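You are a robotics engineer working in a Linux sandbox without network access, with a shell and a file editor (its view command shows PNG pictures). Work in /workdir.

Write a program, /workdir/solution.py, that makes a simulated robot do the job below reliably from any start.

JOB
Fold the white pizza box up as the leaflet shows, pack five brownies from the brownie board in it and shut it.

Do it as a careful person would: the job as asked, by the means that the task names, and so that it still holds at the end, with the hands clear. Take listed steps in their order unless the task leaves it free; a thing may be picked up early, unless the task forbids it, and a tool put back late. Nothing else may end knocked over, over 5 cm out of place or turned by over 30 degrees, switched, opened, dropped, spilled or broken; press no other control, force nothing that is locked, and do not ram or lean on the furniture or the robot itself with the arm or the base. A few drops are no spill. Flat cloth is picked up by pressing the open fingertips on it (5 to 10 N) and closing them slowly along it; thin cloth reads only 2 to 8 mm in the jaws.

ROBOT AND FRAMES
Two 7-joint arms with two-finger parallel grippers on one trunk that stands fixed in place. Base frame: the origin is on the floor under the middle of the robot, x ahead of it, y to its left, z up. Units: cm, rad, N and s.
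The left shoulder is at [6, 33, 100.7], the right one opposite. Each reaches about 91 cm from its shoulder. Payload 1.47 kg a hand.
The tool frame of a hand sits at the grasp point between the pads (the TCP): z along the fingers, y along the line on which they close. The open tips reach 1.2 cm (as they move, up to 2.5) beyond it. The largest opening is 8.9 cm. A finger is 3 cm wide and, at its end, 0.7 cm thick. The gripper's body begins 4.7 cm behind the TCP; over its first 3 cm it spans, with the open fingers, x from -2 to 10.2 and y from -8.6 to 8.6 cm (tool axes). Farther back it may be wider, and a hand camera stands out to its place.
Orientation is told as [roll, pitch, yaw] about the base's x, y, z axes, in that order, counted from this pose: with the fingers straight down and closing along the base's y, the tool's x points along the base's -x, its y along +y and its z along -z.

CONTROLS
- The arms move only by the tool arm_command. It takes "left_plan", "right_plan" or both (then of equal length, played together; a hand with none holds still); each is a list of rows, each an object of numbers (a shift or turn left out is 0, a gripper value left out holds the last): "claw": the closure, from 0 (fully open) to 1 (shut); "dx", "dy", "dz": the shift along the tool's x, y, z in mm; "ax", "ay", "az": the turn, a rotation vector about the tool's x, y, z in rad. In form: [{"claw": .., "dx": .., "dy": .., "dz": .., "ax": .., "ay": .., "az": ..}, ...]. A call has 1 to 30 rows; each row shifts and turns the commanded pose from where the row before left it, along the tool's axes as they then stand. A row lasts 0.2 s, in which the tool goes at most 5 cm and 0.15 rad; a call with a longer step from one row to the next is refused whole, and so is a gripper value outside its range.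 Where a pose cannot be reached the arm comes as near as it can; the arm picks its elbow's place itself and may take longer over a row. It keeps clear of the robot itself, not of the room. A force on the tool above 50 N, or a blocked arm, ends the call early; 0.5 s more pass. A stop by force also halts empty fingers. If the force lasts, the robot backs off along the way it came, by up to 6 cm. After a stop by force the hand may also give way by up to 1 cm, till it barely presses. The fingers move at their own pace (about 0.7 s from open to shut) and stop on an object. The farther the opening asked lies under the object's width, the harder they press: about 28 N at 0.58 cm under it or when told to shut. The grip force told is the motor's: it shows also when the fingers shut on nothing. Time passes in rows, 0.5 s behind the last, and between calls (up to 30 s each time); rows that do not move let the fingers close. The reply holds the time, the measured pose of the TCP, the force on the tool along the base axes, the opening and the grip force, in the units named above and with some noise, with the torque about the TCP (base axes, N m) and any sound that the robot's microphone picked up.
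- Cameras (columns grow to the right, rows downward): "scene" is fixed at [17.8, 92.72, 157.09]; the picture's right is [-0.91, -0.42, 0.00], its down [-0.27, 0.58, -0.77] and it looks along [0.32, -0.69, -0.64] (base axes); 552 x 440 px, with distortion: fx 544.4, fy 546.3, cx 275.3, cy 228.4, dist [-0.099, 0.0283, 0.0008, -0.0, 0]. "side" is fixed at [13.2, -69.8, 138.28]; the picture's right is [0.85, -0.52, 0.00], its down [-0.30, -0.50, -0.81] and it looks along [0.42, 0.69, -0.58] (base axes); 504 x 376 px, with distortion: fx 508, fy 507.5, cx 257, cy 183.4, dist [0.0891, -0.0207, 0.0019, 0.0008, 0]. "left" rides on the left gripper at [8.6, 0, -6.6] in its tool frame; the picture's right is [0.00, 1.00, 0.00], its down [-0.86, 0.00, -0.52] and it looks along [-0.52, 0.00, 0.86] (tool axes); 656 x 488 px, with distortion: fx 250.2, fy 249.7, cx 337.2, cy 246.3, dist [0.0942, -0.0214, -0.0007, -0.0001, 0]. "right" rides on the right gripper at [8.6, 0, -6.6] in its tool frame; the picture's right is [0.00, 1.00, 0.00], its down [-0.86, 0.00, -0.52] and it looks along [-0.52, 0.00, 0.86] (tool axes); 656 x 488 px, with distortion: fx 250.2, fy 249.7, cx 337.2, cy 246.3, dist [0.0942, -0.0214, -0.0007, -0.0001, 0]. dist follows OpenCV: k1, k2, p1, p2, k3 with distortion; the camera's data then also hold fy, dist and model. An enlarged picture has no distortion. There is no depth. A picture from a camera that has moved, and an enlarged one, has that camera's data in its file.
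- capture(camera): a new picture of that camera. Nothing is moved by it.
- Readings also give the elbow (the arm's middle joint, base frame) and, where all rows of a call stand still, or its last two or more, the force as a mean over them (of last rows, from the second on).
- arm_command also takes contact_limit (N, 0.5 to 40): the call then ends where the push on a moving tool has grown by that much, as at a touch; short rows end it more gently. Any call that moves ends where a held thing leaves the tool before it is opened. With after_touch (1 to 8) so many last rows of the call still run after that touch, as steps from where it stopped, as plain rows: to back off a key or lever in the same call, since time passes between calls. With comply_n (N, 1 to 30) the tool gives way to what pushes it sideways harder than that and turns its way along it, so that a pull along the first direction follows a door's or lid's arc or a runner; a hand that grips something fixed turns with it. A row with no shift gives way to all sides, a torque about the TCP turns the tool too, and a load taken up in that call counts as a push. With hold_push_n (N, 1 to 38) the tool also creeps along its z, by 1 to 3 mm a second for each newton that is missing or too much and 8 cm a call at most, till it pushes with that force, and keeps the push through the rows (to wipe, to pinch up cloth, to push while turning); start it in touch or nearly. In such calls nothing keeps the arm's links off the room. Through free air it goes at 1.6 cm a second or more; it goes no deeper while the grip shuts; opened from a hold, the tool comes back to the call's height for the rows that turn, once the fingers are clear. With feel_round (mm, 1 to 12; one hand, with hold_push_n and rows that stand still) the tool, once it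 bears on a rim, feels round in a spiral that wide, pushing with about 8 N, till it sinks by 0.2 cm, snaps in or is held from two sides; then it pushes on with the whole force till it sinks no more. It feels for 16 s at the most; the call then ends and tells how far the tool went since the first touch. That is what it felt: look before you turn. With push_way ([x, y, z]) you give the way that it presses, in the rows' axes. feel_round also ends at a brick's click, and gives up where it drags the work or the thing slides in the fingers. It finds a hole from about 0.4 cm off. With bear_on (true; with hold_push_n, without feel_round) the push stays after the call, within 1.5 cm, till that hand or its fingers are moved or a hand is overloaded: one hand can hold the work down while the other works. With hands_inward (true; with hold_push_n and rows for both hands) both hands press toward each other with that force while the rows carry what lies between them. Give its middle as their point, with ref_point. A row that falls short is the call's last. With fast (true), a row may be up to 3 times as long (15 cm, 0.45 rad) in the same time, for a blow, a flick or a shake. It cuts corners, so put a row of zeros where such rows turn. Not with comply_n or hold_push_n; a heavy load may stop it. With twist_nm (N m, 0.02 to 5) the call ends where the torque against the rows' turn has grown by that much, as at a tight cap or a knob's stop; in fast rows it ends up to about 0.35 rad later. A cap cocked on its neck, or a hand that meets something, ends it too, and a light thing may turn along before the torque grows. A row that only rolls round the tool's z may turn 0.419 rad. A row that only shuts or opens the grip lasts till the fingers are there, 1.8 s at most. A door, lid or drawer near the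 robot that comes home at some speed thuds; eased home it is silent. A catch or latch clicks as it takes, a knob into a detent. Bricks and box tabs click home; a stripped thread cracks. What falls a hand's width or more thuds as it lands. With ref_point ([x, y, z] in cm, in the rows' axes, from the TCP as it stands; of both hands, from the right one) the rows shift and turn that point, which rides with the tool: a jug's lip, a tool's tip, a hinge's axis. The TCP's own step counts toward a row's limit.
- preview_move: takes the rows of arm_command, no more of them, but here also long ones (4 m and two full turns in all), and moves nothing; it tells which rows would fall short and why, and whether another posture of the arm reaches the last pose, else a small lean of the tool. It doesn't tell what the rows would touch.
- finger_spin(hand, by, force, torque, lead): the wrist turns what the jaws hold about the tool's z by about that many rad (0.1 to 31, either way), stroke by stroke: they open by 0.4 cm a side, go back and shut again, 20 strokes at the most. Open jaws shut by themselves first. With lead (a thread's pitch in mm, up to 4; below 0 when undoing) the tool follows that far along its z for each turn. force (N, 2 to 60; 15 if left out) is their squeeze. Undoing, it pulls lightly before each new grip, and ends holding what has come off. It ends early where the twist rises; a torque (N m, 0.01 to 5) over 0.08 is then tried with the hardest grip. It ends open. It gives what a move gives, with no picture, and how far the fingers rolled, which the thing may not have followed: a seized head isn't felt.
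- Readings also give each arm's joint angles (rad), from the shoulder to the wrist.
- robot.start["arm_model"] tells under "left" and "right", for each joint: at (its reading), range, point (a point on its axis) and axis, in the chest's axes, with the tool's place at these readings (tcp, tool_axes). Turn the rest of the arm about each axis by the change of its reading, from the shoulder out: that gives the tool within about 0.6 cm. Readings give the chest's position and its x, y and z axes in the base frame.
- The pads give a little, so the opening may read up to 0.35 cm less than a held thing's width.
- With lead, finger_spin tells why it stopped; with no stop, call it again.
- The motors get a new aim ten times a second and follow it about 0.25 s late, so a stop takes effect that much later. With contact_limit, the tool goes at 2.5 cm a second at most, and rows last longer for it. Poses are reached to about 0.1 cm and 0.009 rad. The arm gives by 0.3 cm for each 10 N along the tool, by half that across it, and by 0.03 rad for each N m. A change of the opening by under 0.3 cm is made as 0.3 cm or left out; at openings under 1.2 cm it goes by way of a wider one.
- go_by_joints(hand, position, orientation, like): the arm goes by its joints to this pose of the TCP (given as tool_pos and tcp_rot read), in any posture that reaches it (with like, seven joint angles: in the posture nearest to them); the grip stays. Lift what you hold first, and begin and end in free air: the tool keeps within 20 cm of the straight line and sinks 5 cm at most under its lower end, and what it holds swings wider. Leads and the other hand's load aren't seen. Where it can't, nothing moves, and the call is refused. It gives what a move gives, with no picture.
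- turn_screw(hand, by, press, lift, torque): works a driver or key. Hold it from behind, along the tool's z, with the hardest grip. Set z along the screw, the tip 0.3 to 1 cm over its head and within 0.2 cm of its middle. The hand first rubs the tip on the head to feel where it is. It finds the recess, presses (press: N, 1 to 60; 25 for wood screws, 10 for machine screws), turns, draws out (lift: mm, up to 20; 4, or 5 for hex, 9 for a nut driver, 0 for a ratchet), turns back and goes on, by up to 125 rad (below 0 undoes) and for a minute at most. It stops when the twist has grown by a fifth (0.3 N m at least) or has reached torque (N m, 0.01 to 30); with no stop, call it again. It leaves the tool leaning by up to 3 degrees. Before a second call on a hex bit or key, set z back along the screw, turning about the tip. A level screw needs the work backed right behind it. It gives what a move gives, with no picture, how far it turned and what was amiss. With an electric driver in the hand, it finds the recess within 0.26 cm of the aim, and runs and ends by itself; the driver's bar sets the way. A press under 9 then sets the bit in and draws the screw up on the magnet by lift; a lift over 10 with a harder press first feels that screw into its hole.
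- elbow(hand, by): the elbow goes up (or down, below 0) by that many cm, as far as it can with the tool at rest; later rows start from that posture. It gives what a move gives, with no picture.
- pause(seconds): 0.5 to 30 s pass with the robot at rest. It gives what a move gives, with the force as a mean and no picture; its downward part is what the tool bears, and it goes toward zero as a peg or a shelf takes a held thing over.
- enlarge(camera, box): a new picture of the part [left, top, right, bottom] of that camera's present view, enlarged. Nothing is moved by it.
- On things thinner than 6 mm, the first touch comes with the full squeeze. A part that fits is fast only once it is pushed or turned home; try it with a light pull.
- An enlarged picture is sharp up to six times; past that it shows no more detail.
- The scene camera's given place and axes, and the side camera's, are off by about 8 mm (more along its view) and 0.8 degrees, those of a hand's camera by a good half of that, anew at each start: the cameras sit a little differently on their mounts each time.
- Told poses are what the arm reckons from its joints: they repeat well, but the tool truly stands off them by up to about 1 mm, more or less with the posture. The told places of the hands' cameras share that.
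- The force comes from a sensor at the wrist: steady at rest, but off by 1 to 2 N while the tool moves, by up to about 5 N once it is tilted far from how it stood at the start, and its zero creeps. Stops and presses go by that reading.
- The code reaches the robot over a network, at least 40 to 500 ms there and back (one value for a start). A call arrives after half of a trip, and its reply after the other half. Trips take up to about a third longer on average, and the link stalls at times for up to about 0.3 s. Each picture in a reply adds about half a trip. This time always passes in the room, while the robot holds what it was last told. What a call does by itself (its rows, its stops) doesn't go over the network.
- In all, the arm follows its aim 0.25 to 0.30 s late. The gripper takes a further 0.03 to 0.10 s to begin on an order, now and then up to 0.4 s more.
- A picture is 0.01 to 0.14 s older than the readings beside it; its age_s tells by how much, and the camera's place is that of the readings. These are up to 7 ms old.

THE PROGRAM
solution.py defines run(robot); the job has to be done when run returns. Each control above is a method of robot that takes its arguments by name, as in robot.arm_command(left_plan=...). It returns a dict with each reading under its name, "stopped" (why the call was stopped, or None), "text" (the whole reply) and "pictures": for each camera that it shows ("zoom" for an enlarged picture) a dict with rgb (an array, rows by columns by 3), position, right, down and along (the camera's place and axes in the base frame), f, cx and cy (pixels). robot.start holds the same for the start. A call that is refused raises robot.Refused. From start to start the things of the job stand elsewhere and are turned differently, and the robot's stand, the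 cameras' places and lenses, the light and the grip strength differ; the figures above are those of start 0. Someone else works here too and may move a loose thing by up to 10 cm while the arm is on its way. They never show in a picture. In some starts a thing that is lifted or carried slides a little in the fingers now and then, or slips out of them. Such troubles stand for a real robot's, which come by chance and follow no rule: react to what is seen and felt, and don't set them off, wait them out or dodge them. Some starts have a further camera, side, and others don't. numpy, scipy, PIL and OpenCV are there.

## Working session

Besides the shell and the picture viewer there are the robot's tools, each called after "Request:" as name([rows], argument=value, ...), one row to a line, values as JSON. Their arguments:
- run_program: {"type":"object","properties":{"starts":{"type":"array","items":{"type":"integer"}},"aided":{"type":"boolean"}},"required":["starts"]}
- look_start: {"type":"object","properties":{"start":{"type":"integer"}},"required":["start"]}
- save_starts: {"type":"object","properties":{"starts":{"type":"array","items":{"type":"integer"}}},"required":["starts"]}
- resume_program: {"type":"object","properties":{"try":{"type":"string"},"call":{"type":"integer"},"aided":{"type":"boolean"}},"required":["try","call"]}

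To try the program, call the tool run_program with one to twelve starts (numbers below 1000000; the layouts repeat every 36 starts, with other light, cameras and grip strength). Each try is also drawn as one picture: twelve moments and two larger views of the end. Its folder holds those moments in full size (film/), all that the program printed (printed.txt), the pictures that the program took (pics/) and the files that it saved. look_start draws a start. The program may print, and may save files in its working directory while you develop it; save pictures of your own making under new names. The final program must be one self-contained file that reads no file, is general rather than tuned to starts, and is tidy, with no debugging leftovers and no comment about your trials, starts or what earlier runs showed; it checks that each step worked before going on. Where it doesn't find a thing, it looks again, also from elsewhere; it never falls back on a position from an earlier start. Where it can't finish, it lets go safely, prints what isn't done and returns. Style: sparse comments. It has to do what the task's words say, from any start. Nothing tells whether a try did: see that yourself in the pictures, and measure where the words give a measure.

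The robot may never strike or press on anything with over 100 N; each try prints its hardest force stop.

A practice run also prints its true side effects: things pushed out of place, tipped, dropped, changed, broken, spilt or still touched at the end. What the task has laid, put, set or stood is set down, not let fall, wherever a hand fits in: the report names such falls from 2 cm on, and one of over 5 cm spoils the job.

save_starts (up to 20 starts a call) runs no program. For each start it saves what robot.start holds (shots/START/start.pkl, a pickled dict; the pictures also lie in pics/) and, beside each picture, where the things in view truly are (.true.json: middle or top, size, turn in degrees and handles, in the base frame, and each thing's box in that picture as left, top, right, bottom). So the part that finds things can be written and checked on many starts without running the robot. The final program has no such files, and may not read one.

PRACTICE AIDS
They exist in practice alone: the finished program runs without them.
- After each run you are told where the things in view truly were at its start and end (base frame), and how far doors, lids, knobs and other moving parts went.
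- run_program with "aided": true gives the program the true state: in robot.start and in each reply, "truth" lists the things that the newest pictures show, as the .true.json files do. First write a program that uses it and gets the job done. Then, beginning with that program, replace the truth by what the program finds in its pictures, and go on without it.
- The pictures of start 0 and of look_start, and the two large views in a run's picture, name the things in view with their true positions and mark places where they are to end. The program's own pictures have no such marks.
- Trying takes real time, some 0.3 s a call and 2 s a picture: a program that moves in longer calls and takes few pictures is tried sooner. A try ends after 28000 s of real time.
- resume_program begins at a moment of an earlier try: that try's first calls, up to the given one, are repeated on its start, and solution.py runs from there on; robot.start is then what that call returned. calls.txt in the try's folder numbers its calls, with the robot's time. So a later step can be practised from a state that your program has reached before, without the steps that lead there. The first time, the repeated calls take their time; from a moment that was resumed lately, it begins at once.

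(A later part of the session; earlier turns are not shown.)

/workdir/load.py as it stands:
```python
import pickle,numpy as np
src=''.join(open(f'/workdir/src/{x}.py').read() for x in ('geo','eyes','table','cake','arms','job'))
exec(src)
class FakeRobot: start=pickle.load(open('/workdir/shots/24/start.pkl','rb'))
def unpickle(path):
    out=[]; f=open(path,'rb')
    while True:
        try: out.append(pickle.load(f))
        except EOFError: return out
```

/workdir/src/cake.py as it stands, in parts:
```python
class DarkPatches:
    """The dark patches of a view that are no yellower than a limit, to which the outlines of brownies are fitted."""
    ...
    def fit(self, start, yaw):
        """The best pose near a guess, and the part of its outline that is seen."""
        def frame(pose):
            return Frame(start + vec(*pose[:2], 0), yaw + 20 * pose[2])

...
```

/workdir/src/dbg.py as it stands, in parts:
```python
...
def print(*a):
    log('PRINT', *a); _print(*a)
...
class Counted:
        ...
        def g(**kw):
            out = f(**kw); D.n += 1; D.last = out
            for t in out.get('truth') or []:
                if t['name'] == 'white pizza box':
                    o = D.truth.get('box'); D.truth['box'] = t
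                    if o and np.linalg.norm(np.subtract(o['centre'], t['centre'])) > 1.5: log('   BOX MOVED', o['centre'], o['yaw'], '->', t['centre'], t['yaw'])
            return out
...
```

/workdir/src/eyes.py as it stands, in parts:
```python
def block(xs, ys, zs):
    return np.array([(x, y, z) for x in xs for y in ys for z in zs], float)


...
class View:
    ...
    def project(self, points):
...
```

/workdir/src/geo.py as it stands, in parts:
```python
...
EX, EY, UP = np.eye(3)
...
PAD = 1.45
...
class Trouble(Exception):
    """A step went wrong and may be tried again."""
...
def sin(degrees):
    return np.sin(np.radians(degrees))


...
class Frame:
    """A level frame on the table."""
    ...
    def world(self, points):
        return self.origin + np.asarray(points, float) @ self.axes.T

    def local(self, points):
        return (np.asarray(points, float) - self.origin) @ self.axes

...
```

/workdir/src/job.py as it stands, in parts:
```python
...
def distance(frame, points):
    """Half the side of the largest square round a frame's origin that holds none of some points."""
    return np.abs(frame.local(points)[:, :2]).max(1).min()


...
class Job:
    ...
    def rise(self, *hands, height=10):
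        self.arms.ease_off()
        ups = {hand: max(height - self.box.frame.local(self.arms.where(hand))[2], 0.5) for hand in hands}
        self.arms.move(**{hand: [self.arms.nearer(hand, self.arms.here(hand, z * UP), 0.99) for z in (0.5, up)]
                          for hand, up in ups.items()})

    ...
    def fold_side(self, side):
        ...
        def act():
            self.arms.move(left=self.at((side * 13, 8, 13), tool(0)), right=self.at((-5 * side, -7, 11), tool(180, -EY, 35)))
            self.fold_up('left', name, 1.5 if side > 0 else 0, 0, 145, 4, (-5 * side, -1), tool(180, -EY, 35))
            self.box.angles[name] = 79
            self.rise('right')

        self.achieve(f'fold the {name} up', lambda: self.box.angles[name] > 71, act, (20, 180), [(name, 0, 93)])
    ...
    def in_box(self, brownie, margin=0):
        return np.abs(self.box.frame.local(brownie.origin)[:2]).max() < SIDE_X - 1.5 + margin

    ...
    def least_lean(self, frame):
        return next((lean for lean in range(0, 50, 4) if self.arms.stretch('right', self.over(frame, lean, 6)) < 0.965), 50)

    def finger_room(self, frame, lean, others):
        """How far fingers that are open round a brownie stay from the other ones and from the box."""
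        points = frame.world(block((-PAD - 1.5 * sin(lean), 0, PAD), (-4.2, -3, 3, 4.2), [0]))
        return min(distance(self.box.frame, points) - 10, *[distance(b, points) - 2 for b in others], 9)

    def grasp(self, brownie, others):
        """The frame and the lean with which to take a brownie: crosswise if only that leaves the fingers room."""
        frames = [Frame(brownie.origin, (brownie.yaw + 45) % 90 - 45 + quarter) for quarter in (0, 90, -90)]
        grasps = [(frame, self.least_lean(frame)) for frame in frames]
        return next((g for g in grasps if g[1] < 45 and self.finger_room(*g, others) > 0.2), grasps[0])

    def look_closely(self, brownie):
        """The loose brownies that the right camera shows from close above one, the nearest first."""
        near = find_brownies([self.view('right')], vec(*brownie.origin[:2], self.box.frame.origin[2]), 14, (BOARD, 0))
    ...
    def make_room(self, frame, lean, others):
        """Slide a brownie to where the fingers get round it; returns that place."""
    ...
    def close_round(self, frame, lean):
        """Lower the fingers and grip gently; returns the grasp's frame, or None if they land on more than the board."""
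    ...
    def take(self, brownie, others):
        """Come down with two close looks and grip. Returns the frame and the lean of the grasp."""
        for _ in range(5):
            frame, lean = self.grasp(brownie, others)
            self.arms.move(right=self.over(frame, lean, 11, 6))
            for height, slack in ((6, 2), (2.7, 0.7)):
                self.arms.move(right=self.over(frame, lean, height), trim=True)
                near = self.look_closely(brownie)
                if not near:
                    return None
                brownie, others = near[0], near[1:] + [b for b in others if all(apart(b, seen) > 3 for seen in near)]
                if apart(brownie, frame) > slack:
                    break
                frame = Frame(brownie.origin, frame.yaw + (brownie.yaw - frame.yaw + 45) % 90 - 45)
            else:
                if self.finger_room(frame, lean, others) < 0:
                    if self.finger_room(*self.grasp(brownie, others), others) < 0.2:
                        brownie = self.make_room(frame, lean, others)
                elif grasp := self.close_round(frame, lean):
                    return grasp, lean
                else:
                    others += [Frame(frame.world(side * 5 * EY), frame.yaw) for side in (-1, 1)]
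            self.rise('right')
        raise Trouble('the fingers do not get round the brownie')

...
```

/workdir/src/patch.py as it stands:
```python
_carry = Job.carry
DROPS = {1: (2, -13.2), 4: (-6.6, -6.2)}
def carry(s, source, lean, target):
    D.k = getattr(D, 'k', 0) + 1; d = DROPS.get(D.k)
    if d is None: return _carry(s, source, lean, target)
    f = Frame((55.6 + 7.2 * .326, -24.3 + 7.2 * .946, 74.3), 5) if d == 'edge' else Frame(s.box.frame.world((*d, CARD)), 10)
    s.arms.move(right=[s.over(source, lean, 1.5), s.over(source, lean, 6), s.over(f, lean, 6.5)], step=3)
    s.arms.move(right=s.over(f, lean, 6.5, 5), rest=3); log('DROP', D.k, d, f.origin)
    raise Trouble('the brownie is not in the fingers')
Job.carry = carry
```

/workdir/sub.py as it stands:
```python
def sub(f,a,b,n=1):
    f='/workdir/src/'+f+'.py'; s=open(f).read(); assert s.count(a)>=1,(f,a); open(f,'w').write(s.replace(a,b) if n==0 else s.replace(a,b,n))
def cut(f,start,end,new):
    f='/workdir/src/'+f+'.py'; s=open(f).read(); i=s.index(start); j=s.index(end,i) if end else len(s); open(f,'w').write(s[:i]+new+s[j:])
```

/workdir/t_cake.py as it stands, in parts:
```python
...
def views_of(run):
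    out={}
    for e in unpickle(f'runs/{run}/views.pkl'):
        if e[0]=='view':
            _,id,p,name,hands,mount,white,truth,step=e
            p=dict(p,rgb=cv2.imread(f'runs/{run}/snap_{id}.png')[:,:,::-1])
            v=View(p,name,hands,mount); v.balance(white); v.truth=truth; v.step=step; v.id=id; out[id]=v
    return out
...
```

```bash
cd /workdir && grep -v "^  COVERED\|LOOK" runs/078_start66/log.txt | sed -n '174,200p' | cut -c1-150; grep -v "^  COVERED\|LOOK" runs/078_start66/log.txt | sed -n '62,92p' | cut -c1-150; ls runs/078_start66/snap_4[2-9]* | tr '\n' ' '
```

```text
[421] 776 r(2.56 -14.24 11.95) F(0 -0 0) w5.98  
[422] 777 r(2.55 -14.31 6.97) F(-1 -0 -0) w5.98   Er[20,-28,127,0.3,0.3,0.1]
  BROWNIES 1 of 5 0.6s 0.1 -0.5 1.0 -7.9
[424] 779 r(1.99 -13.81 3.66) F(0 0 -0) w5.98  
  BROWNIES 0 of 5 0.7s 
[426] 781 r(1.94 -13.83 9.99) F(0 -1 0) w5.98  
[427] 784 r(0.55 -1.98 19.96) F(-1 -0 0) w0.00  
  BROWNIES 4 of 5 0.6s 0.2 -0.1 -0.0 1.1 | 0.2 -0.2 -0.0 -2.9 | 0.4 -0.2 -0.0 0.3 | 0.0 -0.2 -0.0 -1.2
[429] 787 r(7.63 -28.98 20.00) F(0 -1 1) w0.00   Er[15,-31,129,0.3,0.1,-0.2]
  BROWNIES 5 of 5 1.0s 0.6 -1.0 0.7 0.6 | 0.7 -1.2 0.7 0.3 | 0.6 -1.2 0.7 3.5 | 0.7 -1.0 1.0 -8.1 | -0.3 -0.1 0.7 -31.5
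[431] 790 r(-2.87 -29.05 20.03) F(-1 -0 -1) w0.00  
  BROWNIES 5 of 5 1.6s 0.6 -1.0 0.7 0.6 | 0.7 -1.2 0.7 0.3 | 0.6 -1.2 0.7 3.5 | 0.7 -1.0 1.0 -8.1 | -0.3 -0.1 0.7 -31.5
[433] 794 r(0.50 -12.94 19.99) F(-1 -0 -0) w0.00  
  BROWNIES 5 of 5 2.5s 0.4 -0.5 0.7 2.0 | 0.2 0.0 1.0 0.1 | 0.4 -0.5 0.7 1.5 | 0.4 -0.7 0.7 1.5 | 0.7 -1.2 0.7 0.3
[435] 798 r(14.38 -23.04 19.97) F(1 -1 1) w0.00  
  BROWNIES 5 of 5 3.0s 0.7 -0.8 0.7 0.1 | 0.2 0.0 1.0 0.1 | 0.6 -1.0 0.7 -0.5 | 0.4 -0.5 0.7 1.5 | 0.7 -1.2 0.7 0.3
[437] 803 r(0.52 -37.99 20.03) F(-1 -0 -0) w0.00  
  BROWNIES 5 of 5 3.7s 0.7 -0.8 0.7 0.1 | 0.2 0.0 1.0 0.1 | 0.6 -1.0 0.7 -0.5 | 0.4 -0.5 0.7 1.5 | 0.7 -1.2 0.7 0.3
[439] 808 r(-2.89 -20.97 19.98) F(-1 -0 0) w0.00  
  BROWNIES 5 of 5 4.3s 0.7 -0.8 0.7 0.1 | 0.1 -0.4 1.0 -0.9 | 0.6 -1.0 0.7 -0.5 | 0.4 -0.5 0.7 1.5 | 0.7 -1.2 0.7 0.3
[441] 815 r(0.54 0.84 20.01) F(-1 -0 -0) w0.00   Er[21,-22,124,0.6,0.5,-0.0]
  BROWNIES 5 of 5 5.2s 0.7 -0.8 0.7 0.1 | 0.1 -0.4 1.0 -0.9 | 0.6 -1.0 0.7 -0.5 | 0.4 -0.5 0.7 1.5 | 0.6 -0.3 0.7 1.3
[443] 822 r(0.56 -2.00 19.98) F(-1 -0 0) w0.00  
  BROWNIES 4 of 5 0.5s 0.3 -0.1 -0.0 1.0 | 0.3 -0.2 -0.0 -2.1 | 0.4 -0.2 -0.0 1.2 | 0.0 -0.2 -0.0 3.3
[445] 826 r(7.61 -28.85 20.05) F(0 -1 0) w0.00   Er[15,-32,129,0.3,0.1,-0.2]
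  BROWNIES 5 of 5 0.9s 0.6 -1.0 0.7 2.0 | 0.6 -1.2 0.7 3.3 | 0.7 -1.2 0.7 2.9 | 0.7 -1.1 1.0 -16.8 | -0.3 -0.0 0.7 -33.8
[447] 830 r(2.56 -14.42 12.01) F(-0 -1 0) w5.98  
[311] 553 r(0.02 3.88 0.64) F(0 0 -0) w4.87  
[312] 554 r(-0.05 3.87 9.20) F(-1 0 -1) w4.87  
[313] 556 r(0.76 -1.89 20.00) F(-0 0 -0) w0.00  
  BROWNIES 2 of 5 0.4s 0.2 -0.1 -0.0 -2.4 | 0.4 -0.1 -0.0 -0.1
[315] 560 r(7.72 -28.84 20.14) F(0 -0 0) w0.00   Er[15,-32,129,0.1,0.1,0.0]
  BROWNIES 4 of 5 0.8s 0.1 -0.2 -0.0 -4.0 | 0.4 -0.8 1.0 -4.2 | 0.7 -1.1 0.7 -1.2 | 0.7 -1.1 0.7 -6.0
[317] 563 r(-2.75 -28.88 20.02) F(-1 1 -1) w0.00  
  BROWNIES 5 of 5 1.4s 0.1 -0.2 -0.0 -4.0 | 0.0 -0.0 -0.0 -0.9 | 0.4 -0.8 1.0 -4.2 | 0.7 -1.1 0.7 -1.2 | 0.7 -1.1 0.7 -6.0
[319] 568 r(2.32 -14.03 12.10) F(-0 0 -0) w5.98  
[320] 570 r(2.28 -13.98 7.04) F(-0 1 -0) w5.98   Er[20,-29,127,0.2,0.3,0.2]
  BROWNIES 1 of 5 0.3s 0.1 -1.1 -0.0 -6.3
[322] 571 r(1.97 -14.31 2.71) F(-0 -0 -0) w5.98  
  BROWNIES 0 of 5 0.1s 
[324] 573 r(1.96 -14.25 9.95) F(-0 -0 0) w5.98  
[325] 576 r(0.69 -2.00 19.95) F(-0 -1 0) w0.00  
  BROWNIES 2 of 5 0.3s 0.2 -0.1 -0.0 -0.9 | 0.4 -0.1 -0.0 -0.0
[327] 580 r(7.71 -28.76 20.07) F(-0 -0 1) w0.00   Er[15,-32,129,0.2,0.1,-0.1]
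  BROWNIES 3 of 5 0.9s 0.1 -0.1 -0.0 -3.9 | 0.7 -1.1 0.7 5.8 | 0.6 -1.1 0.7 6.9
[329] 583 r(-2.76 -28.86 19.97) F(-1 0 -0) w0.00  
  BROWNIES 5 of 5 1.5s 0.1 -0.1 -0.0 -3.9 | 0.0 -0.1 -0.0 0.7 | 0.7 -1.1 0.7 5.8 | 0.6 -1.1 0.7 6.9 | 0.0 0.0 1.0 -2.2
[331] 587 r(0.61 -12.99 19.97) F(-0 0 0) w0.00  
  BROWNIES 5 of 5 2.8s 0.1 -0.1 -0.0 -3.9 | 0.0 -0.1 -0.0 0.7 | 0.2 -0.0 1.0 3.0 | 0.5 -0.6 0.7 -1.1 | 0.6 -1.1 0.7 6.9
[333] 593 r(14.51 -22.85 20.01) F(1 -1 1) w0.00  
  BROWNIES 5 of 5 3.2s 0.1 -0.1 -0.0 -3.9 | 0.0 -0.1 -0.0 0.7 | 0.2 -0.0 1.0 3.0 | 0.6 -0.9 0.7 -1.4 | 0.6 -1.1 0.7 6.9
[335] 598 r(0.55 -37.84 20.10) F(-0 -0 0) w0.00  
  BROWNIES 5 of 5 4.2s 0.0 -0.1 -0.0 -3.0 | 0.1 -0.1 -0.0 -3.9 | 0.2 -0.0 1.0 3.0 | 0.6 -0.9 0.7 -1.4 | 0.6 -1.1 0.7 6.9
[337] 604 r(-2.77 -20.79 20.01) F(-1 -0 0) w0.00  
  BROWNIES 5 of 5 4.2s 0.0 -0.1 -0.0 -3.0 | 0.1 -0.1 -0.0 -3.9 | 0.1 -0.4 1.0 -0.2 | 0.6 -0.9 0.7 -1.4 | 0.6 -1.1 0.7 6.9
[339] 611 r(0.67 0.97 20.00) F(-1 0 0) w0.00   Er[22,-24,124,0.5,0.5,0.2]
  BROWNIES 5 of 5 5.0s 0.0 -0.1 -0.0 -3.0 | 0.1 -0.1 -0.0 -3.9 | 0.1 -0.4 1.0 -0.2 | 0.6 -0.9 0.7 -1.4 | 0.6 -0.1 0.7 0.7
[341] 619 r(-2.49 -19.00 12.06) F(-0 -0 1) w5.98   Er[12,-31,130,0.3,0.0,0.0]
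runs/078_start66/snap_420r.png runs/078_start66/snap_423r.png runs/078_start66/snap_425r.png runs/078_start66/snap_428r.png runs/078_start66/snap_430r.png runs/078_start66/snap_432r.png runs/078_start66/snap_434r.png runs/078_start66/snap_436r.png runs/078_start66/snap_438r.png runs/078_start66/snap_440r.png runs/078_start66/snap_442r.png runs/078_start66/snap_444r.png runs/078_start66/snap_446r.png runs/078_start66/snap_449r.png runs/078_start66/snap_451r.png runs/078_start66/snap_454r.png runs/078_start66/snap_456r.png runs/078_start66/snap_458r.png runs/078_start66/snap_460r.png runs/078_start66/snap_462r.png runs/078_start66/snap_464r.png runs/078_start66/snap_466r.png runs/078_start66/snap_468r.png runs/078_start66/snap_470r.png runs/078_start66/snap_472r.png runs/078_start66/snap_475r.png runs/078_start66/snap_477r.png runs/078_start66/snap_480r.png runs/078_start66/snap_482r.png runs/078_start66/snap_484r.png runs/078_start66/snap_486r.png runs/078_start66/snap_488r.png runs/078_start66/snap_490r.png runs/078_start66/snap_492r.png runs/078_start66/snap_494r.png runs/078_start66/snap_496r.png runs/078_start66/snap_498r.png 
```

```bash
cd /workdir && cat > /tmp/v.py <<'EOF'
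import sys; sys.path.insert(0,'/workdir')
from t_cake import *
V=views_of('078_start66')
ims=[]
for id in ('423r','425r','321r','323r'):
    v=V[id]; T=[t for t in v.truth if t['name']=='brownie' and abs(t['centre'][2]-74.9)<.1]
    t=T[0]; f=Frame(np.subtract(t['centre'],(0,0,.9)),t['yaw']); c=v.project(f.origin).astype(int)
    im=np.clip(v.rgb*1.2,0,255).astype(np.uint8).copy()
    P=DarkPatches(v,0.24); m=np.dstack([(P.depth>0)*255]*3).astype(np.uint8)
    m[v.hidden]=(60,60,120)
    for p in v.project(f.world(DarkPatches.CORNERS)).astype(int): cv2.circle(im,tuple(p),1,(0,255,0),-1); cv2.circle(m,tuple(p),1,(0,255,0),-1)
    pad=lambda a:np.pad(a,((110,110),(110,110),(0,0)))[c[1]:c[1]+220,c[0]:c[0]+220]
    ims.append(np.vstack([pad(im),pad(m)]))
    print(id,[ (P.fit(f.origin,y)[0].origin.round(1),round(P.fit(f.origin,y)[1],2)) for y in (0,30,60)])
cv2.imwrite('v/a.png',cv2.resize(np.hstack(ims),None,fx=1.4,fy=1.4)[:,:,::-1])
EOF
python3 /tmp/v.py
```

```text
423r [(array([ 53.4, -13.2,  74. ]), np.float64(0.62)), (array([ 53.4, -13.2,  74. ]), np.float64(0.62)), (array([ 53.4, -13.2,  74. ]), np.float64(0.61))]
425r [(array([ 53.3, -12.7,  74. ]), 0), (array([ 53.3, -13.3,  74. ]), 0), (array([ 53.1, -12.6,  74. ]), np.float64(0.37))]
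321r [(array([ 53.2, -13.3,  74. ]), np.float64(0.56)), (array([ 53.3, -13.3,  74. ]), np.float64(0.53)), (array([ 53.2, -13.3,  74. ]), np.float64(0.56))]
323r [(array([ 53.1, -12.8,  74. ]), np.float64(0.38)), (array([ 53.3, -14.6,  74. ]), 0), (array([ 53.1, -12.8,  74. ]), np.float64(0.28))]
```

View /workdir/v/a.png

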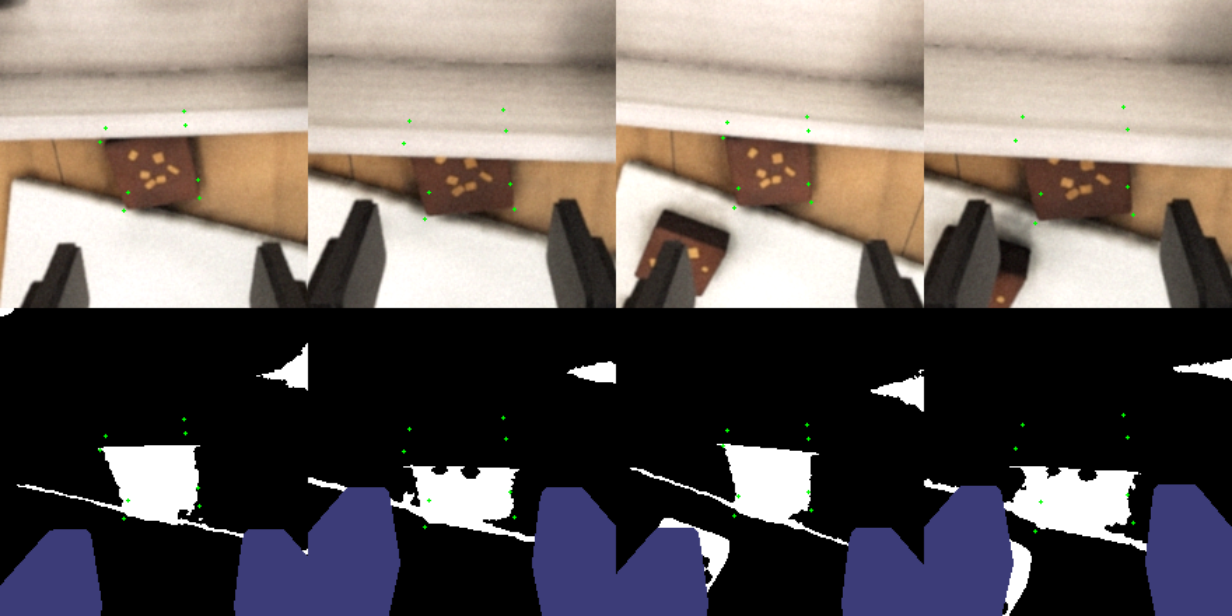

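```bash
cd /workdir && cat > /tmp/e.py <<'EOF'
import sys; sys.path.insert(0,'/workdir')
from sub import *
sub('job','''        grasps = [(frame, self.least_lean(frame)) for frame in frames]
        return next((g for g in grasps if g[1] < 45 and self.finger_room(*g, others) > 0.2), grasps[0])
''','''        grasps = [(frame, self.least_lean(frame)) for frame in frames]
        roomy = [(frame, lean) for frame, lean in grasps if lean < 45 and self.finger_room(frame, lean, others) > 0.2]
        # From over the box, the camera would not see past its wall.
        return min(roomy, key=lambda grasp: self.in_box(Frame(grasp[0].world(8.6 * EX)), 2), default=grasps[0])
''')
sub('patch',"{1: (2, -13.2), 4: (-6.6, -6.2)}","{1: (2, -13.2), 3: (-3, -12.6)}")
EOF
python3 /tmp/e.py; ./M from=076_start66:14
```

```text
resume 076_start66 call 252
Tue Dec 29 10:07:21 2026
```

Request:
resume_program(try="076_start66", call=252, aided=true)

```text
start 66: the program ran to its end; ended at 987 s after 293 calls; force stops 1, the hardest at 58 N; side effects: none; picture: runs/079_start66/film.png
truly, at the start (base frame, cm): white pizza box middle [51.7, 8.1, 74.2], turned -2.0 degrees; brownie middle [56.8, -20.8, 75.9], turned -113.0 degrees; white pizza box inside top [51.7, 8.3, 74.3], turned -2.0 degrees; brownie middle [48.7, -18.0, 75.9], turned -111.0 degrees; brownie middle [54.3, -27.8, 75.9], turned -106.0 degrees; brownie middle [63.6, -27.1, 75.9], turned -109.0 degrees; brownie middle [46.3, -25.0, 75.9], turned -104.0 degrees; brownie board middle [55.6, -24.3, 74.5], turned -109.0 degrees; white pizza box left side middle [40.0, 8.5, 74.2], turned to -0.0 degrees (shut 90.0, open 0.0); white pizza box left back ear middle [40.4, 20.6, 74.2], turned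 to -0.0 degrees (shut 90.0, open 0.0); white pizza box left front ear middle [39.6, -3.8, 74.2], turned to 0.0 degrees (shut 90.0, open 0.0); white pizza box back wall middle [52.1, 20.3, 74.2], turned to -0.1 degrees (shut 90.0, open 0.0); white pizza box front wall middle [51.3, -4.1, 74.2], turned to 0.0 degrees (shut 90.0, open 0.0); white pizza box wall top middle [51.2, -7.0, 74.2], turned to 0.0 degrees (shut 90.0, open 0.0); white pizza box left lid wing middle [41.8, 32.7, 74.1], turned to 0.0 degrees (shut 90.0, open 0.0); white pizza box inner wall middle [51.2, -9.9, 74.1], turned to 0.0 degrees (shut 90.0, open 0.0)
truly, at the end (base frame, cm): white pizza box middle [52.2, 0.9, 74.1], turned -3.0 degrees; brownie middle [57.4, 5.8, 75.2], turned 87.0 degrees; white pizza box inside top [52.2, 1.1, 74.3], turned -3.0 degrees; brownie middle [57.0, -0.8, 75.2], turned -92.0 degrees; brownie middle [47.1, 4.7, 75.2], turned -2.0 degrees; brownie middle [52.2, 4.5, 75.2], turned -92.0 degrees; brownie middle [48.5, -1.9, 75.2], turned -93.0 degrees; white pizza box wall top middle [51.7, -8.4, 79.3], turned to 85.7 degrees (shut 90.0, open 0.0); white pizza box front wall middle [51.7, -8.7, 76.7], turned to 89.5 degrees (shut 90.0, open 0.0); white pizza box right front ear middle [58.0, -8.7, 76.7], turned to 89.6 degrees (shut 90.0, open 0.0); white pizza box inner wall middle [51.8, -8.0, 76.8], turned to 93.5 degrees (shut 90.0, open 0.0); white pizza box lid flap middle [51.8, -7.6, 76.5], turned to 85.4 degrees (shut 90.0, open 0.0); white pizza box back wall middle [52.6, 10.7, 76.7], turned to 87.7 degrees (shut 90.0, open 0.0); white pizza box right back ear middle [58.9, 10.0, 76.7], turned to 89.6 degrees (shut 90.0, open 0.0); white pizza box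 left back ear middle [46.3, 10.6, 76.7], turned to 89.6 degrees (shut 90.0, open 0.0); white pizza box lid middle [52.2, 1.6, 78.9], turned to 94.4 degrees (shut 90.0, open 0.0)
truly, parts that move: white pizza box left side turns from 90 (shut) to 0 (open) degrees: -0 at the start, -0 to 89.6 on the way, 89.6 at the end; white pizza box left back ear turns from 90 (shut) to 0 (open) degrees: -0 at the start, -0 to 89.6 on the way, 89.6 at the end; white pizza box left front ear turns from 90 (shut) to 0 (open) degrees: 0 at the start, 0 to 0 on the way, 0 at the end; white pizza box back wall turns from 90 (shut) to 0 (open) degrees: -0.1 at the start, -0.1 to 90.4 on the way, 87.7 at the end; white pizza box front wall turns from 90 (shut) to 0 (open) degrees: 0 at the start, 0 to 89.5 on the way, 89.5 at the end; white pizza box wall top turns from 90 (shut) to 0 (open) degrees: 0 at the start, 0 to 85.7 on the way, 85.7 at the end; white pizza box left lid wing turns from 90 (shut) to 0 (open) degrees: 0 at the start, 0 to 92.6 on the way, 92.2 at the end; white pizza box inner wall turns from 90 (shut) to 0 (open) degrees: 0 at the start, 0 to 97.6 on the way, 93.5 at the end
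pack a brownie: the brownie is not in the fingers
pack a brownie: the brownie is not in the fingers
pack a brownie: the brownie is not in the fingers
pack a brownie: stopped in row 2 (right hand): the force on the tool passed its limit at 58 N (the readings are from after the stop)
pack a brownie: the brownie is not in the fingers
The box is folded, holds five brownies and is shut.
```

```bash
cd /workdir && grep -v "^  COVERED" runs/079_start66/log.txt > /tmp/l.txt; grep -n "PRINT\|DROP\|58 N\|MOVED" /tmp/l.txt | cut -c1-100; n=$(grep -n "58 N" /tmp/l.txt | head -1 | cut -d: -f1); sed -n "$((n-42)),$((n+6))p" /tmp/l.txt | cut -c1-165
```

```text
19:DROP 1 (2, -13.2) [ 53.25353766 -12.27697064  74.29005856]
20:PRINT pack a brownie: the brownie is not in the fingers
42:PRINT pack a brownie: the brownie is not in the fingers
61:DROP 3 (-3, -12.6) [ 48.33885424 -11.66252431  74.29005842]
62:PRINT pack a brownie: the brownie is not in the fingers
148:[391] 702 r(-2.73 -14.38 4.26) F(-0 -0 1) w5.98  stopped in row 2 (right hand): the force on the
149:PRINT pack a brownie: stopped in row 2 (right hand): the force on the tool passed its limit at 5
257:PRINT pack a brownie: the brownie is not in the fingers
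309:PRINT The box is folded, holds five brownies and is shut.
[350] 623 r(14.54 -22.89 20.04) F(1 -1 1) w0.00  
  BROWNIES 5 of 5 3.0s 0.6 -0.8 0.7 0.7 | 0.0 -0.1 -0.0 2.9 | 0.5 -1.2 0.7 8.4 | 0.3 -0.1 0.5 1.2 | 0.7 0.7 1.0 -13.2
[352] 629 r(2.60 -12.43 12.00) F(0 -0 0) w5.98  
[353] 630 r(2.58 -12.45 6.96) F(0 -0 1) w5.98   Er[20,-28,126,0.3,0.4,0.1]
  BROWNIES 3 of 5 0.5s -1.0 -0.9 -1.0 -0.2 | 0.6 -0.7 0.7 1.7 | 0.6 -0.2 0.5 -12.2
[355] 633 r(2.57 -12.39 10.09) F(-0 0 -1) w5.98  
[356] 636 r(-2.28 -12.54 12.09) F(-0 0 -0) w5.98   Er[14,-29,129,0.5,0.1,-0.0]
[357] 637 r(-2.29 -12.56 7.03) F(-0 0 -0) w5.98  
  BROWNIES 1 of 5 0.6s -0.1 -0.1 0.5 -5.3
[359] 639 r(-3.04 -12.53 3.78) F(-0 -0 0) w5.98  
  BROWNIES 0 of 5 0.5s 
[361] 641 r(-2.96 -12.51 9.97) F(-0 0 -0) w5.98  
[362] 644 r(0.87 -2.07 19.92) F(0 1 -1) w0.00   Er[21,-25,125,0.4,0.4,0.2]
  LOOK True 144/165 0.1s at [51.3   0.94 73.99] -0.0 true ([51.4, 0.9, 74.1], 0.0) bw=16 fbe=91 ffe=90 fs=89 fW=94 flap=44!48 fw=88 iw=94!98 lid=1 nbe=90 nfe=90 ns=9
  BROWNIES 2 of 5 0.2s 0.2 -0.1 -0.0 -1.5 | 0.2 -0.1 -0.0 0.0
[364] 647 r(7.85 -28.94 20.00) F(0 0 0) w0.00   Er[15,-32,129,0.1,0.1,0.0]
  BROWNIES 3 of 5 1.1s 0.5 -1.1 0.7 1.7 | 0.6 -1.1 0.7 6.3 | 0.4 -0.1 0.5 -1.0
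[366] 649 r(-2.64 -29.01 20.00) F(-1 1 -0) w0.00  
  BROWNIES 4 of 5 1.8s 0.0 -0.0 -0.0 -1.8 | 0.5 -1.1 0.7 1.7 | 0.6 -1.1 0.7 6.3 | 0.1 -0.1 0.5 -3.6
[368] 653 r(0.75 -12.90 19.92) F(-0 1 -0) w0.00  
  BROWNIES 4 of 5 2.6s 0.0 -0.0 -0.0 -1.8 | 0.4 -0.5 0.7 0.3 | 0.6 -1.1 0.7 6.3 | 0.4 0.1 0.5 2.3
[370] 657 r(14.64 -23.00 20.00) F(1 -0 1) w0.00  
  BROWNIES 4 of 5 2.7s 0.6 -0.8 0.7 0.7 | 0.0 -0.0 -0.0 -1.8 | 0.7 -1.0 0.7 2.2 | 0.4 0.1 0.5 2.3
[372] 662 r(0.80 -37.94 20.01) F(-0 1 -0) w0.00  
  BROWNIES 4 of 5 3.9s 0.6 -0.8 0.7 0.7 | 0.1 -0.2 -0.0 -3.5 | 0.7 -1.0 0.7 2.2 | 0.4 0.1 0.5 2.3
[374] 668 r(-2.59 -21.01 19.99) F(-0 1 -1) w0.00  
  BROWNIES 4 of 5 4.7s 0.6 -0.8 0.7 0.7 | 0.1 -0.2 -0.0 -3.5 | 0.7 -1.0 0.7 2.2 | 0.1 0.1 0.5 -0.1
[376] 675 r(0.79 0.93 20.02) F(-0 1 -0) w0.00   Er[22,-24,124,0.4,0.5,0.2]
  BROWNIES 5 of 5 5.5s 0.6 -0.8 0.7 0.7 | 0.1 -0.2 -0.0 -3.5 | 0.7 -1.0 0.7 2.2 | 0.1 0.1 0.5 -0.1 | 0.8 -0.6 1.0 -10.7
[378] 682 r(-2.61 -12.47 12.03) F(-0 0 0) w5.98   Er[14,-30,129,0.3,0.1,0.2]
[379] 685 r(-2.68 -12.34 6.95) F(0 1 -0) w5.98  
  BROWNIES 4 of 5 1.0s -0.6 -1.0 -1.0 0.8 | 0.3 -0.6 0.7 1.8 | 0.2 0.3 1.0 1.6 | 0.5 0.0 0.5 -10.8
[381] 687 r(-2.15 -12.11 4.17) F(1 3 6) w6.23 g2.8 iw=95 wt=84 
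  BROWNIES 5 of 5 0.9s -0.8 -1.0 -1.0 1.7 | 0.3 -0.7 0.7 1.3 | 0.3 0.1 1.0 -6.8 | 0.7 -0.9 0.7 1.5 | 0.5 0.1 0.4 -4.4
[383] 690 r(-2.70 -13.29 3.27) F(-0 -3 -6) w0.00  
[384] 692 r(-2.39 -13.00 2.50) F(-0 0 0) w0.00  
[385] 694 r(-2.52 -15.09 2.53) F(-0 1 3) w0.00  
[386] 696 r(-2.57 -15.12 10.05) F(-1 0 -0) w0.00  
[387] 697 r(-2.51 -15.12 10.67) F(-0 0 -0) w0.00  
[388] 698 r(-2.51 -14.93 12.06) F(-1 0 -0) w5.98  
[389] 699 r(-2.54 -14.98 7.09) F(-0 0 -0) w5.98  
  BROWNIES 4 of 5 1.4s -0.6 -0.7 -1.0 -0.7 | 0.2 -0.0 0.2 -2.4 | 0.3 -0.8 0.7 2.4 | 0.2 -0.1 1.0 0.8
[391] 702 r(-2.73 -14.38 4.26) F(-0 -0 1) w5.98  stopped in row 2 (right hand): the force on the tool passed its limit at 58 N (the reading
PRINT pack a brownie: stopped in row 2 (right hand): the force on the tool passed its limit at 58 N (the readings are from after the stop)
[392] 703 l(1.86 17.83 17.94) F(-0 0 0) w0.00 r(-2.76 -14.30 4.05) F(-0 -0 -0) w7.53 lid=-2 
[393] 704 l(1.70 17.87 18.40) F(0 0 0) w0.00 r(-2.83 -14.24 13.86) F(-0 -0 0) w7.53  
[394] 706 r(0.72 -1.97 19.71) F(-0 0 -0) w0.00   Er[21,-25,125,0.4,0.4,0.2]
  LOOK True 70/133 0.2s at [51.36  0.84 73.99] -2.3 true ([52.1, 0.9, 74.1], -3.0) bw=13 fbe=90 ffe=90 fs=86 fW=94 flap=44!48 fw=89 iw=94 lid=3!-2 nbe=86 nfe=90 ns=9
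  BROWNIES 2 of 5 0.2s 0.1 -0.1 -0.0 -0.3 | 0.5 -0.1 -0.0 0.5
```

```bash
cd /workdir && sed -n '29,47p;244,258p' /tmp/l.txt | cut -c1-150
```

```text
  BROWNIES 5 of 5 1.5s 0.1 -0.2 -0.0 -4.2 | -0.0 -0.1 -0.0 -3.4 | 0.1 0.0 -0.0 4.1 | -0.0 -0.1 -0.0 1.4 | 0.7 -1.1 1.0 -17.0
[277] 507 r(5.35 -21.90 11.93) F(0 1 -0) w5.98  
[278] 508 r(5.39 -21.89 7.02) F(-0 -0 0) w5.98   Er[20,-30,127,0.2,0.3,-0.0]
  BROWNIES 3 of 5 0.4s 0.1 -0.2 -0.0 2.1 | 0.0 -0.1 -0.0 0.7 | -0.5 -0.2 -1.0 -0.6
[280] 510 r(5.47 -21.87 3.68) F(0 -0 0) w5.98  
  BROWNIES 3 of 5 0.5s 0.2 -0.1 -0.0 -1.2 | 0.0 -0.0 -0.0 -1.5 | 0.2 0.1 -0.0 -0.0
[282] 513 r(5.49 -21.81 1.39) F(0 -0 0) w5.98  
[283] 514 r(5.50 -21.81 1.42) F(0 0 1) w3.60 g2.2  
[284] 515 r(5.48 -21.76 2.47) F(0 0 -1) w3.60 g1.8  
[285] 516 r(5.47 -21.80 6.79) F(-0 0 -1) w3.60 g2.4  
[286] 518 r(5.07 -12.43 6.84) F(-0 0 -0) w3.60 g2.2  
[287] 520 r(4.92 3.87 6.82) F(0 -0 0) w3.53  stopped in row 6 (right hand): the held thing left the tool; the commanded pose is now the Er[25,-21,120,
[288] 521 l(2.85 17.36 17.09) F(-0 -0 0) w0.00 r(4.97 3.77 6.70) F(-0 0 -0) w3.53  
PRINT pack a brownie: the brownie is not in the fingers
[292] 525 l(2.64 17.48 17.06) F(-0 -0 0) w0.00 r(4.98 3.78 6.63) F(-0 0 -0) w5.00  
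[293] 527 l(2.46 17.56 17.51) F(0 -0 0) w0.00 r(4.98 3.74 13.86) F(-0 -0 -0) w5.00  
[294] 528 r(0.80 -2.05 19.94) F(-0 1 -1) w0.00   Er[21,-25,125,0.4,0.4,0.2]
  LOOK True 142/160 0.2s at [51.34  0.94 73.99] -0.0 true ([51.4, 0.9, 74.1], 0.0) bw=16 fbe=90 ffe=90 fs=89 fW=95 flap=45 fw=88 iw=94!98 lid=1 nbe=90
  BROWNIES 1 of 5 0.2s 0.2 -0.1 -0.0 0.3
  BROWNIES 5 of 5 1.1s 0.6 -0.9 0.7 4.5 | 0.5 -0.7 1.0 4.1 | 0.6 -1.0 0.7 -2.4 | 0.5 -1.1 0.7 5.9 | -0.6 -1.0 0.7 -8.9
[482] 884 r(1.60 -13.82 11.97) F(-0 -1 0) w5.98  
[483] 886 r(1.58 -13.87 6.90) F(-1 -1 0) w5.98   Er[19,-28,127,0.4,0.3,0.1]
  BROWNIES 2 of 5 0.5s -0.0 -0.4 1.0 -2.4 | -0.0 1.5 0.7 11.3
[485] 887 r(1.12 -13.60 3.72) F(0 0 -0) w5.98  
  BROWNIES 1 of 5 0.4s -0.2 -0.6 1.0 0.8
[487] 890 r(0.88 -13.78 1.32) F(0 0 0) w5.98  
[488] 892 r(0.92 -13.77 1.37) F(0 0 2) w3.60 g2.6  
[489] 893 r(0.88 -13.76 2.50) F(-0 -0 -0) w3.60 g2.0  
[490] 894 r(0.97 -13.75 6.85) F(0 -0 -0) w3.60 g2.1  
[491] 897 r(6.22 -12.41 6.79) F(-0 -0 -0) w3.60 g1.8  
[492] 898 r(6.22 -4.40 6.82) F(-0 0 0) w3.53  stopped in row 3 (right hand): the held thing left the tool; the commanded pose is now the Er[25,-26,122
[493] 900 l(-0.10 18.01 18.40) F(-0 0 0) w0.00 r(6.18 4.97 6.82) F(0 1 0) w3.53   Er[27,-21,118,0.5,0.8,0.2]
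PRINT pack a brownie: the brownie is not in the fingers
[497] 904 l(-0.35 18.13 18.38) F(-0 0 0) w0.00 r(6.16 5.05 6.88) F(0 -0 0) w5.00  
```

```bash
cd /workdir && cat > /tmp/e.py <<'EOF'
import sys; sys.path.insert(0,'/workdir')
from sub import *
cut('job','''        points = frame.world(block((-PAD - 1.5''','''    def grasp(''','''        def fingers(*ys):
            return frame.world(block((-PAD - 1.5 * sin(lean), 0, PAD), ys, [0]))

        knuckle = 5.9 - self.box.frame.local(frame.origin)[2]
        return min(distance(self.box.frame, fingers(-knuckle, knuckle)) - 10, 9,
                   *[distance(b, fingers(-4.2, -3, 3, 4.2)) - 2 for b in others])

''')
cut('job','''            else:
                if self.finger_room(frame, lean, others) < 0:''','''            self.rise('right')
        raise Trouble('the fingers do not get round''','''                if self.finger_room(frame, lean, others) < 0:
                    if self.finger_room(*self.grasp(brownie, others), others) < 0.2:
                        brownie = self.make_room(frame, lean, others)
                    break
            else:
                if grasp := self.close_round(frame, lean):
                    return grasp, lean
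                others += [Frame(frame.world(side * 5 * EY), frame.yaw) for side in (-1, 1)]
''')
EOF
python3 /tmp/e.py; mv src/patch.py /tmp/patch_drop.py; ./M; sed -n '/def take/,/def carry/p' src/job.py; cat S
```

```text
Tue Dec 29 10:21:36 2026
    def take(self, brownie, others):
        """Come down with two close looks and grip. Returns the frame and the lean of the grasp."""
        for _ in range(5):
            frame, lean = self.grasp(brownie, others)
            self.arms.move(right=self.over(frame, lean, 11, 6))
            for height, slack in ((6, 2), (2.7, 0.7)):
                self.arms.move(right=self.over(frame, lean, height), trim=True)
                near = self.look_closely(brownie)
                if not near:
                    return None
                brownie, others = near[0], near[1:] + [b for b in others if all(apart(b, seen) > 3 for seen in near)]
                if apart(brownie, frame) > slack:
                    break
                frame = Frame(brownie.origin, frame.yaw + (brownie.yaw - frame.yaw + 45) % 90 - 45)
                if self.finger_room(frame, lean, others) < 0:
                    if self.finger_room(*self.grasp(brownie, others), others) < 0.2:
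                        brownie = self.make_room(frame, lean, others)
                    break
            else:
                if grasp := self.close_round(frame, lean):
                    return grasp, lean
                others += [Frame(frame.world(side * 5 * EY), frame.yaw) for side in (-1, 1)]
            self.rise('right')
        raise Trouble('the fingers do not get round the brownie')

    def carry(self, source, lean, target):
#!/bin/bash
# ./S [run] [pattern]: summary of a run's logs
cd /workdir; r=${1:-$(ls runs | tail -1 | cut -c1-3)}
for d in runs/$r*; do echo "#### $d"; grep -E "${2:-^== end|LOOK|PRINT|MOVED|CHEAT|Error|BROWN}" $d/log.txt | cut -c1-${3:-210}; done
```

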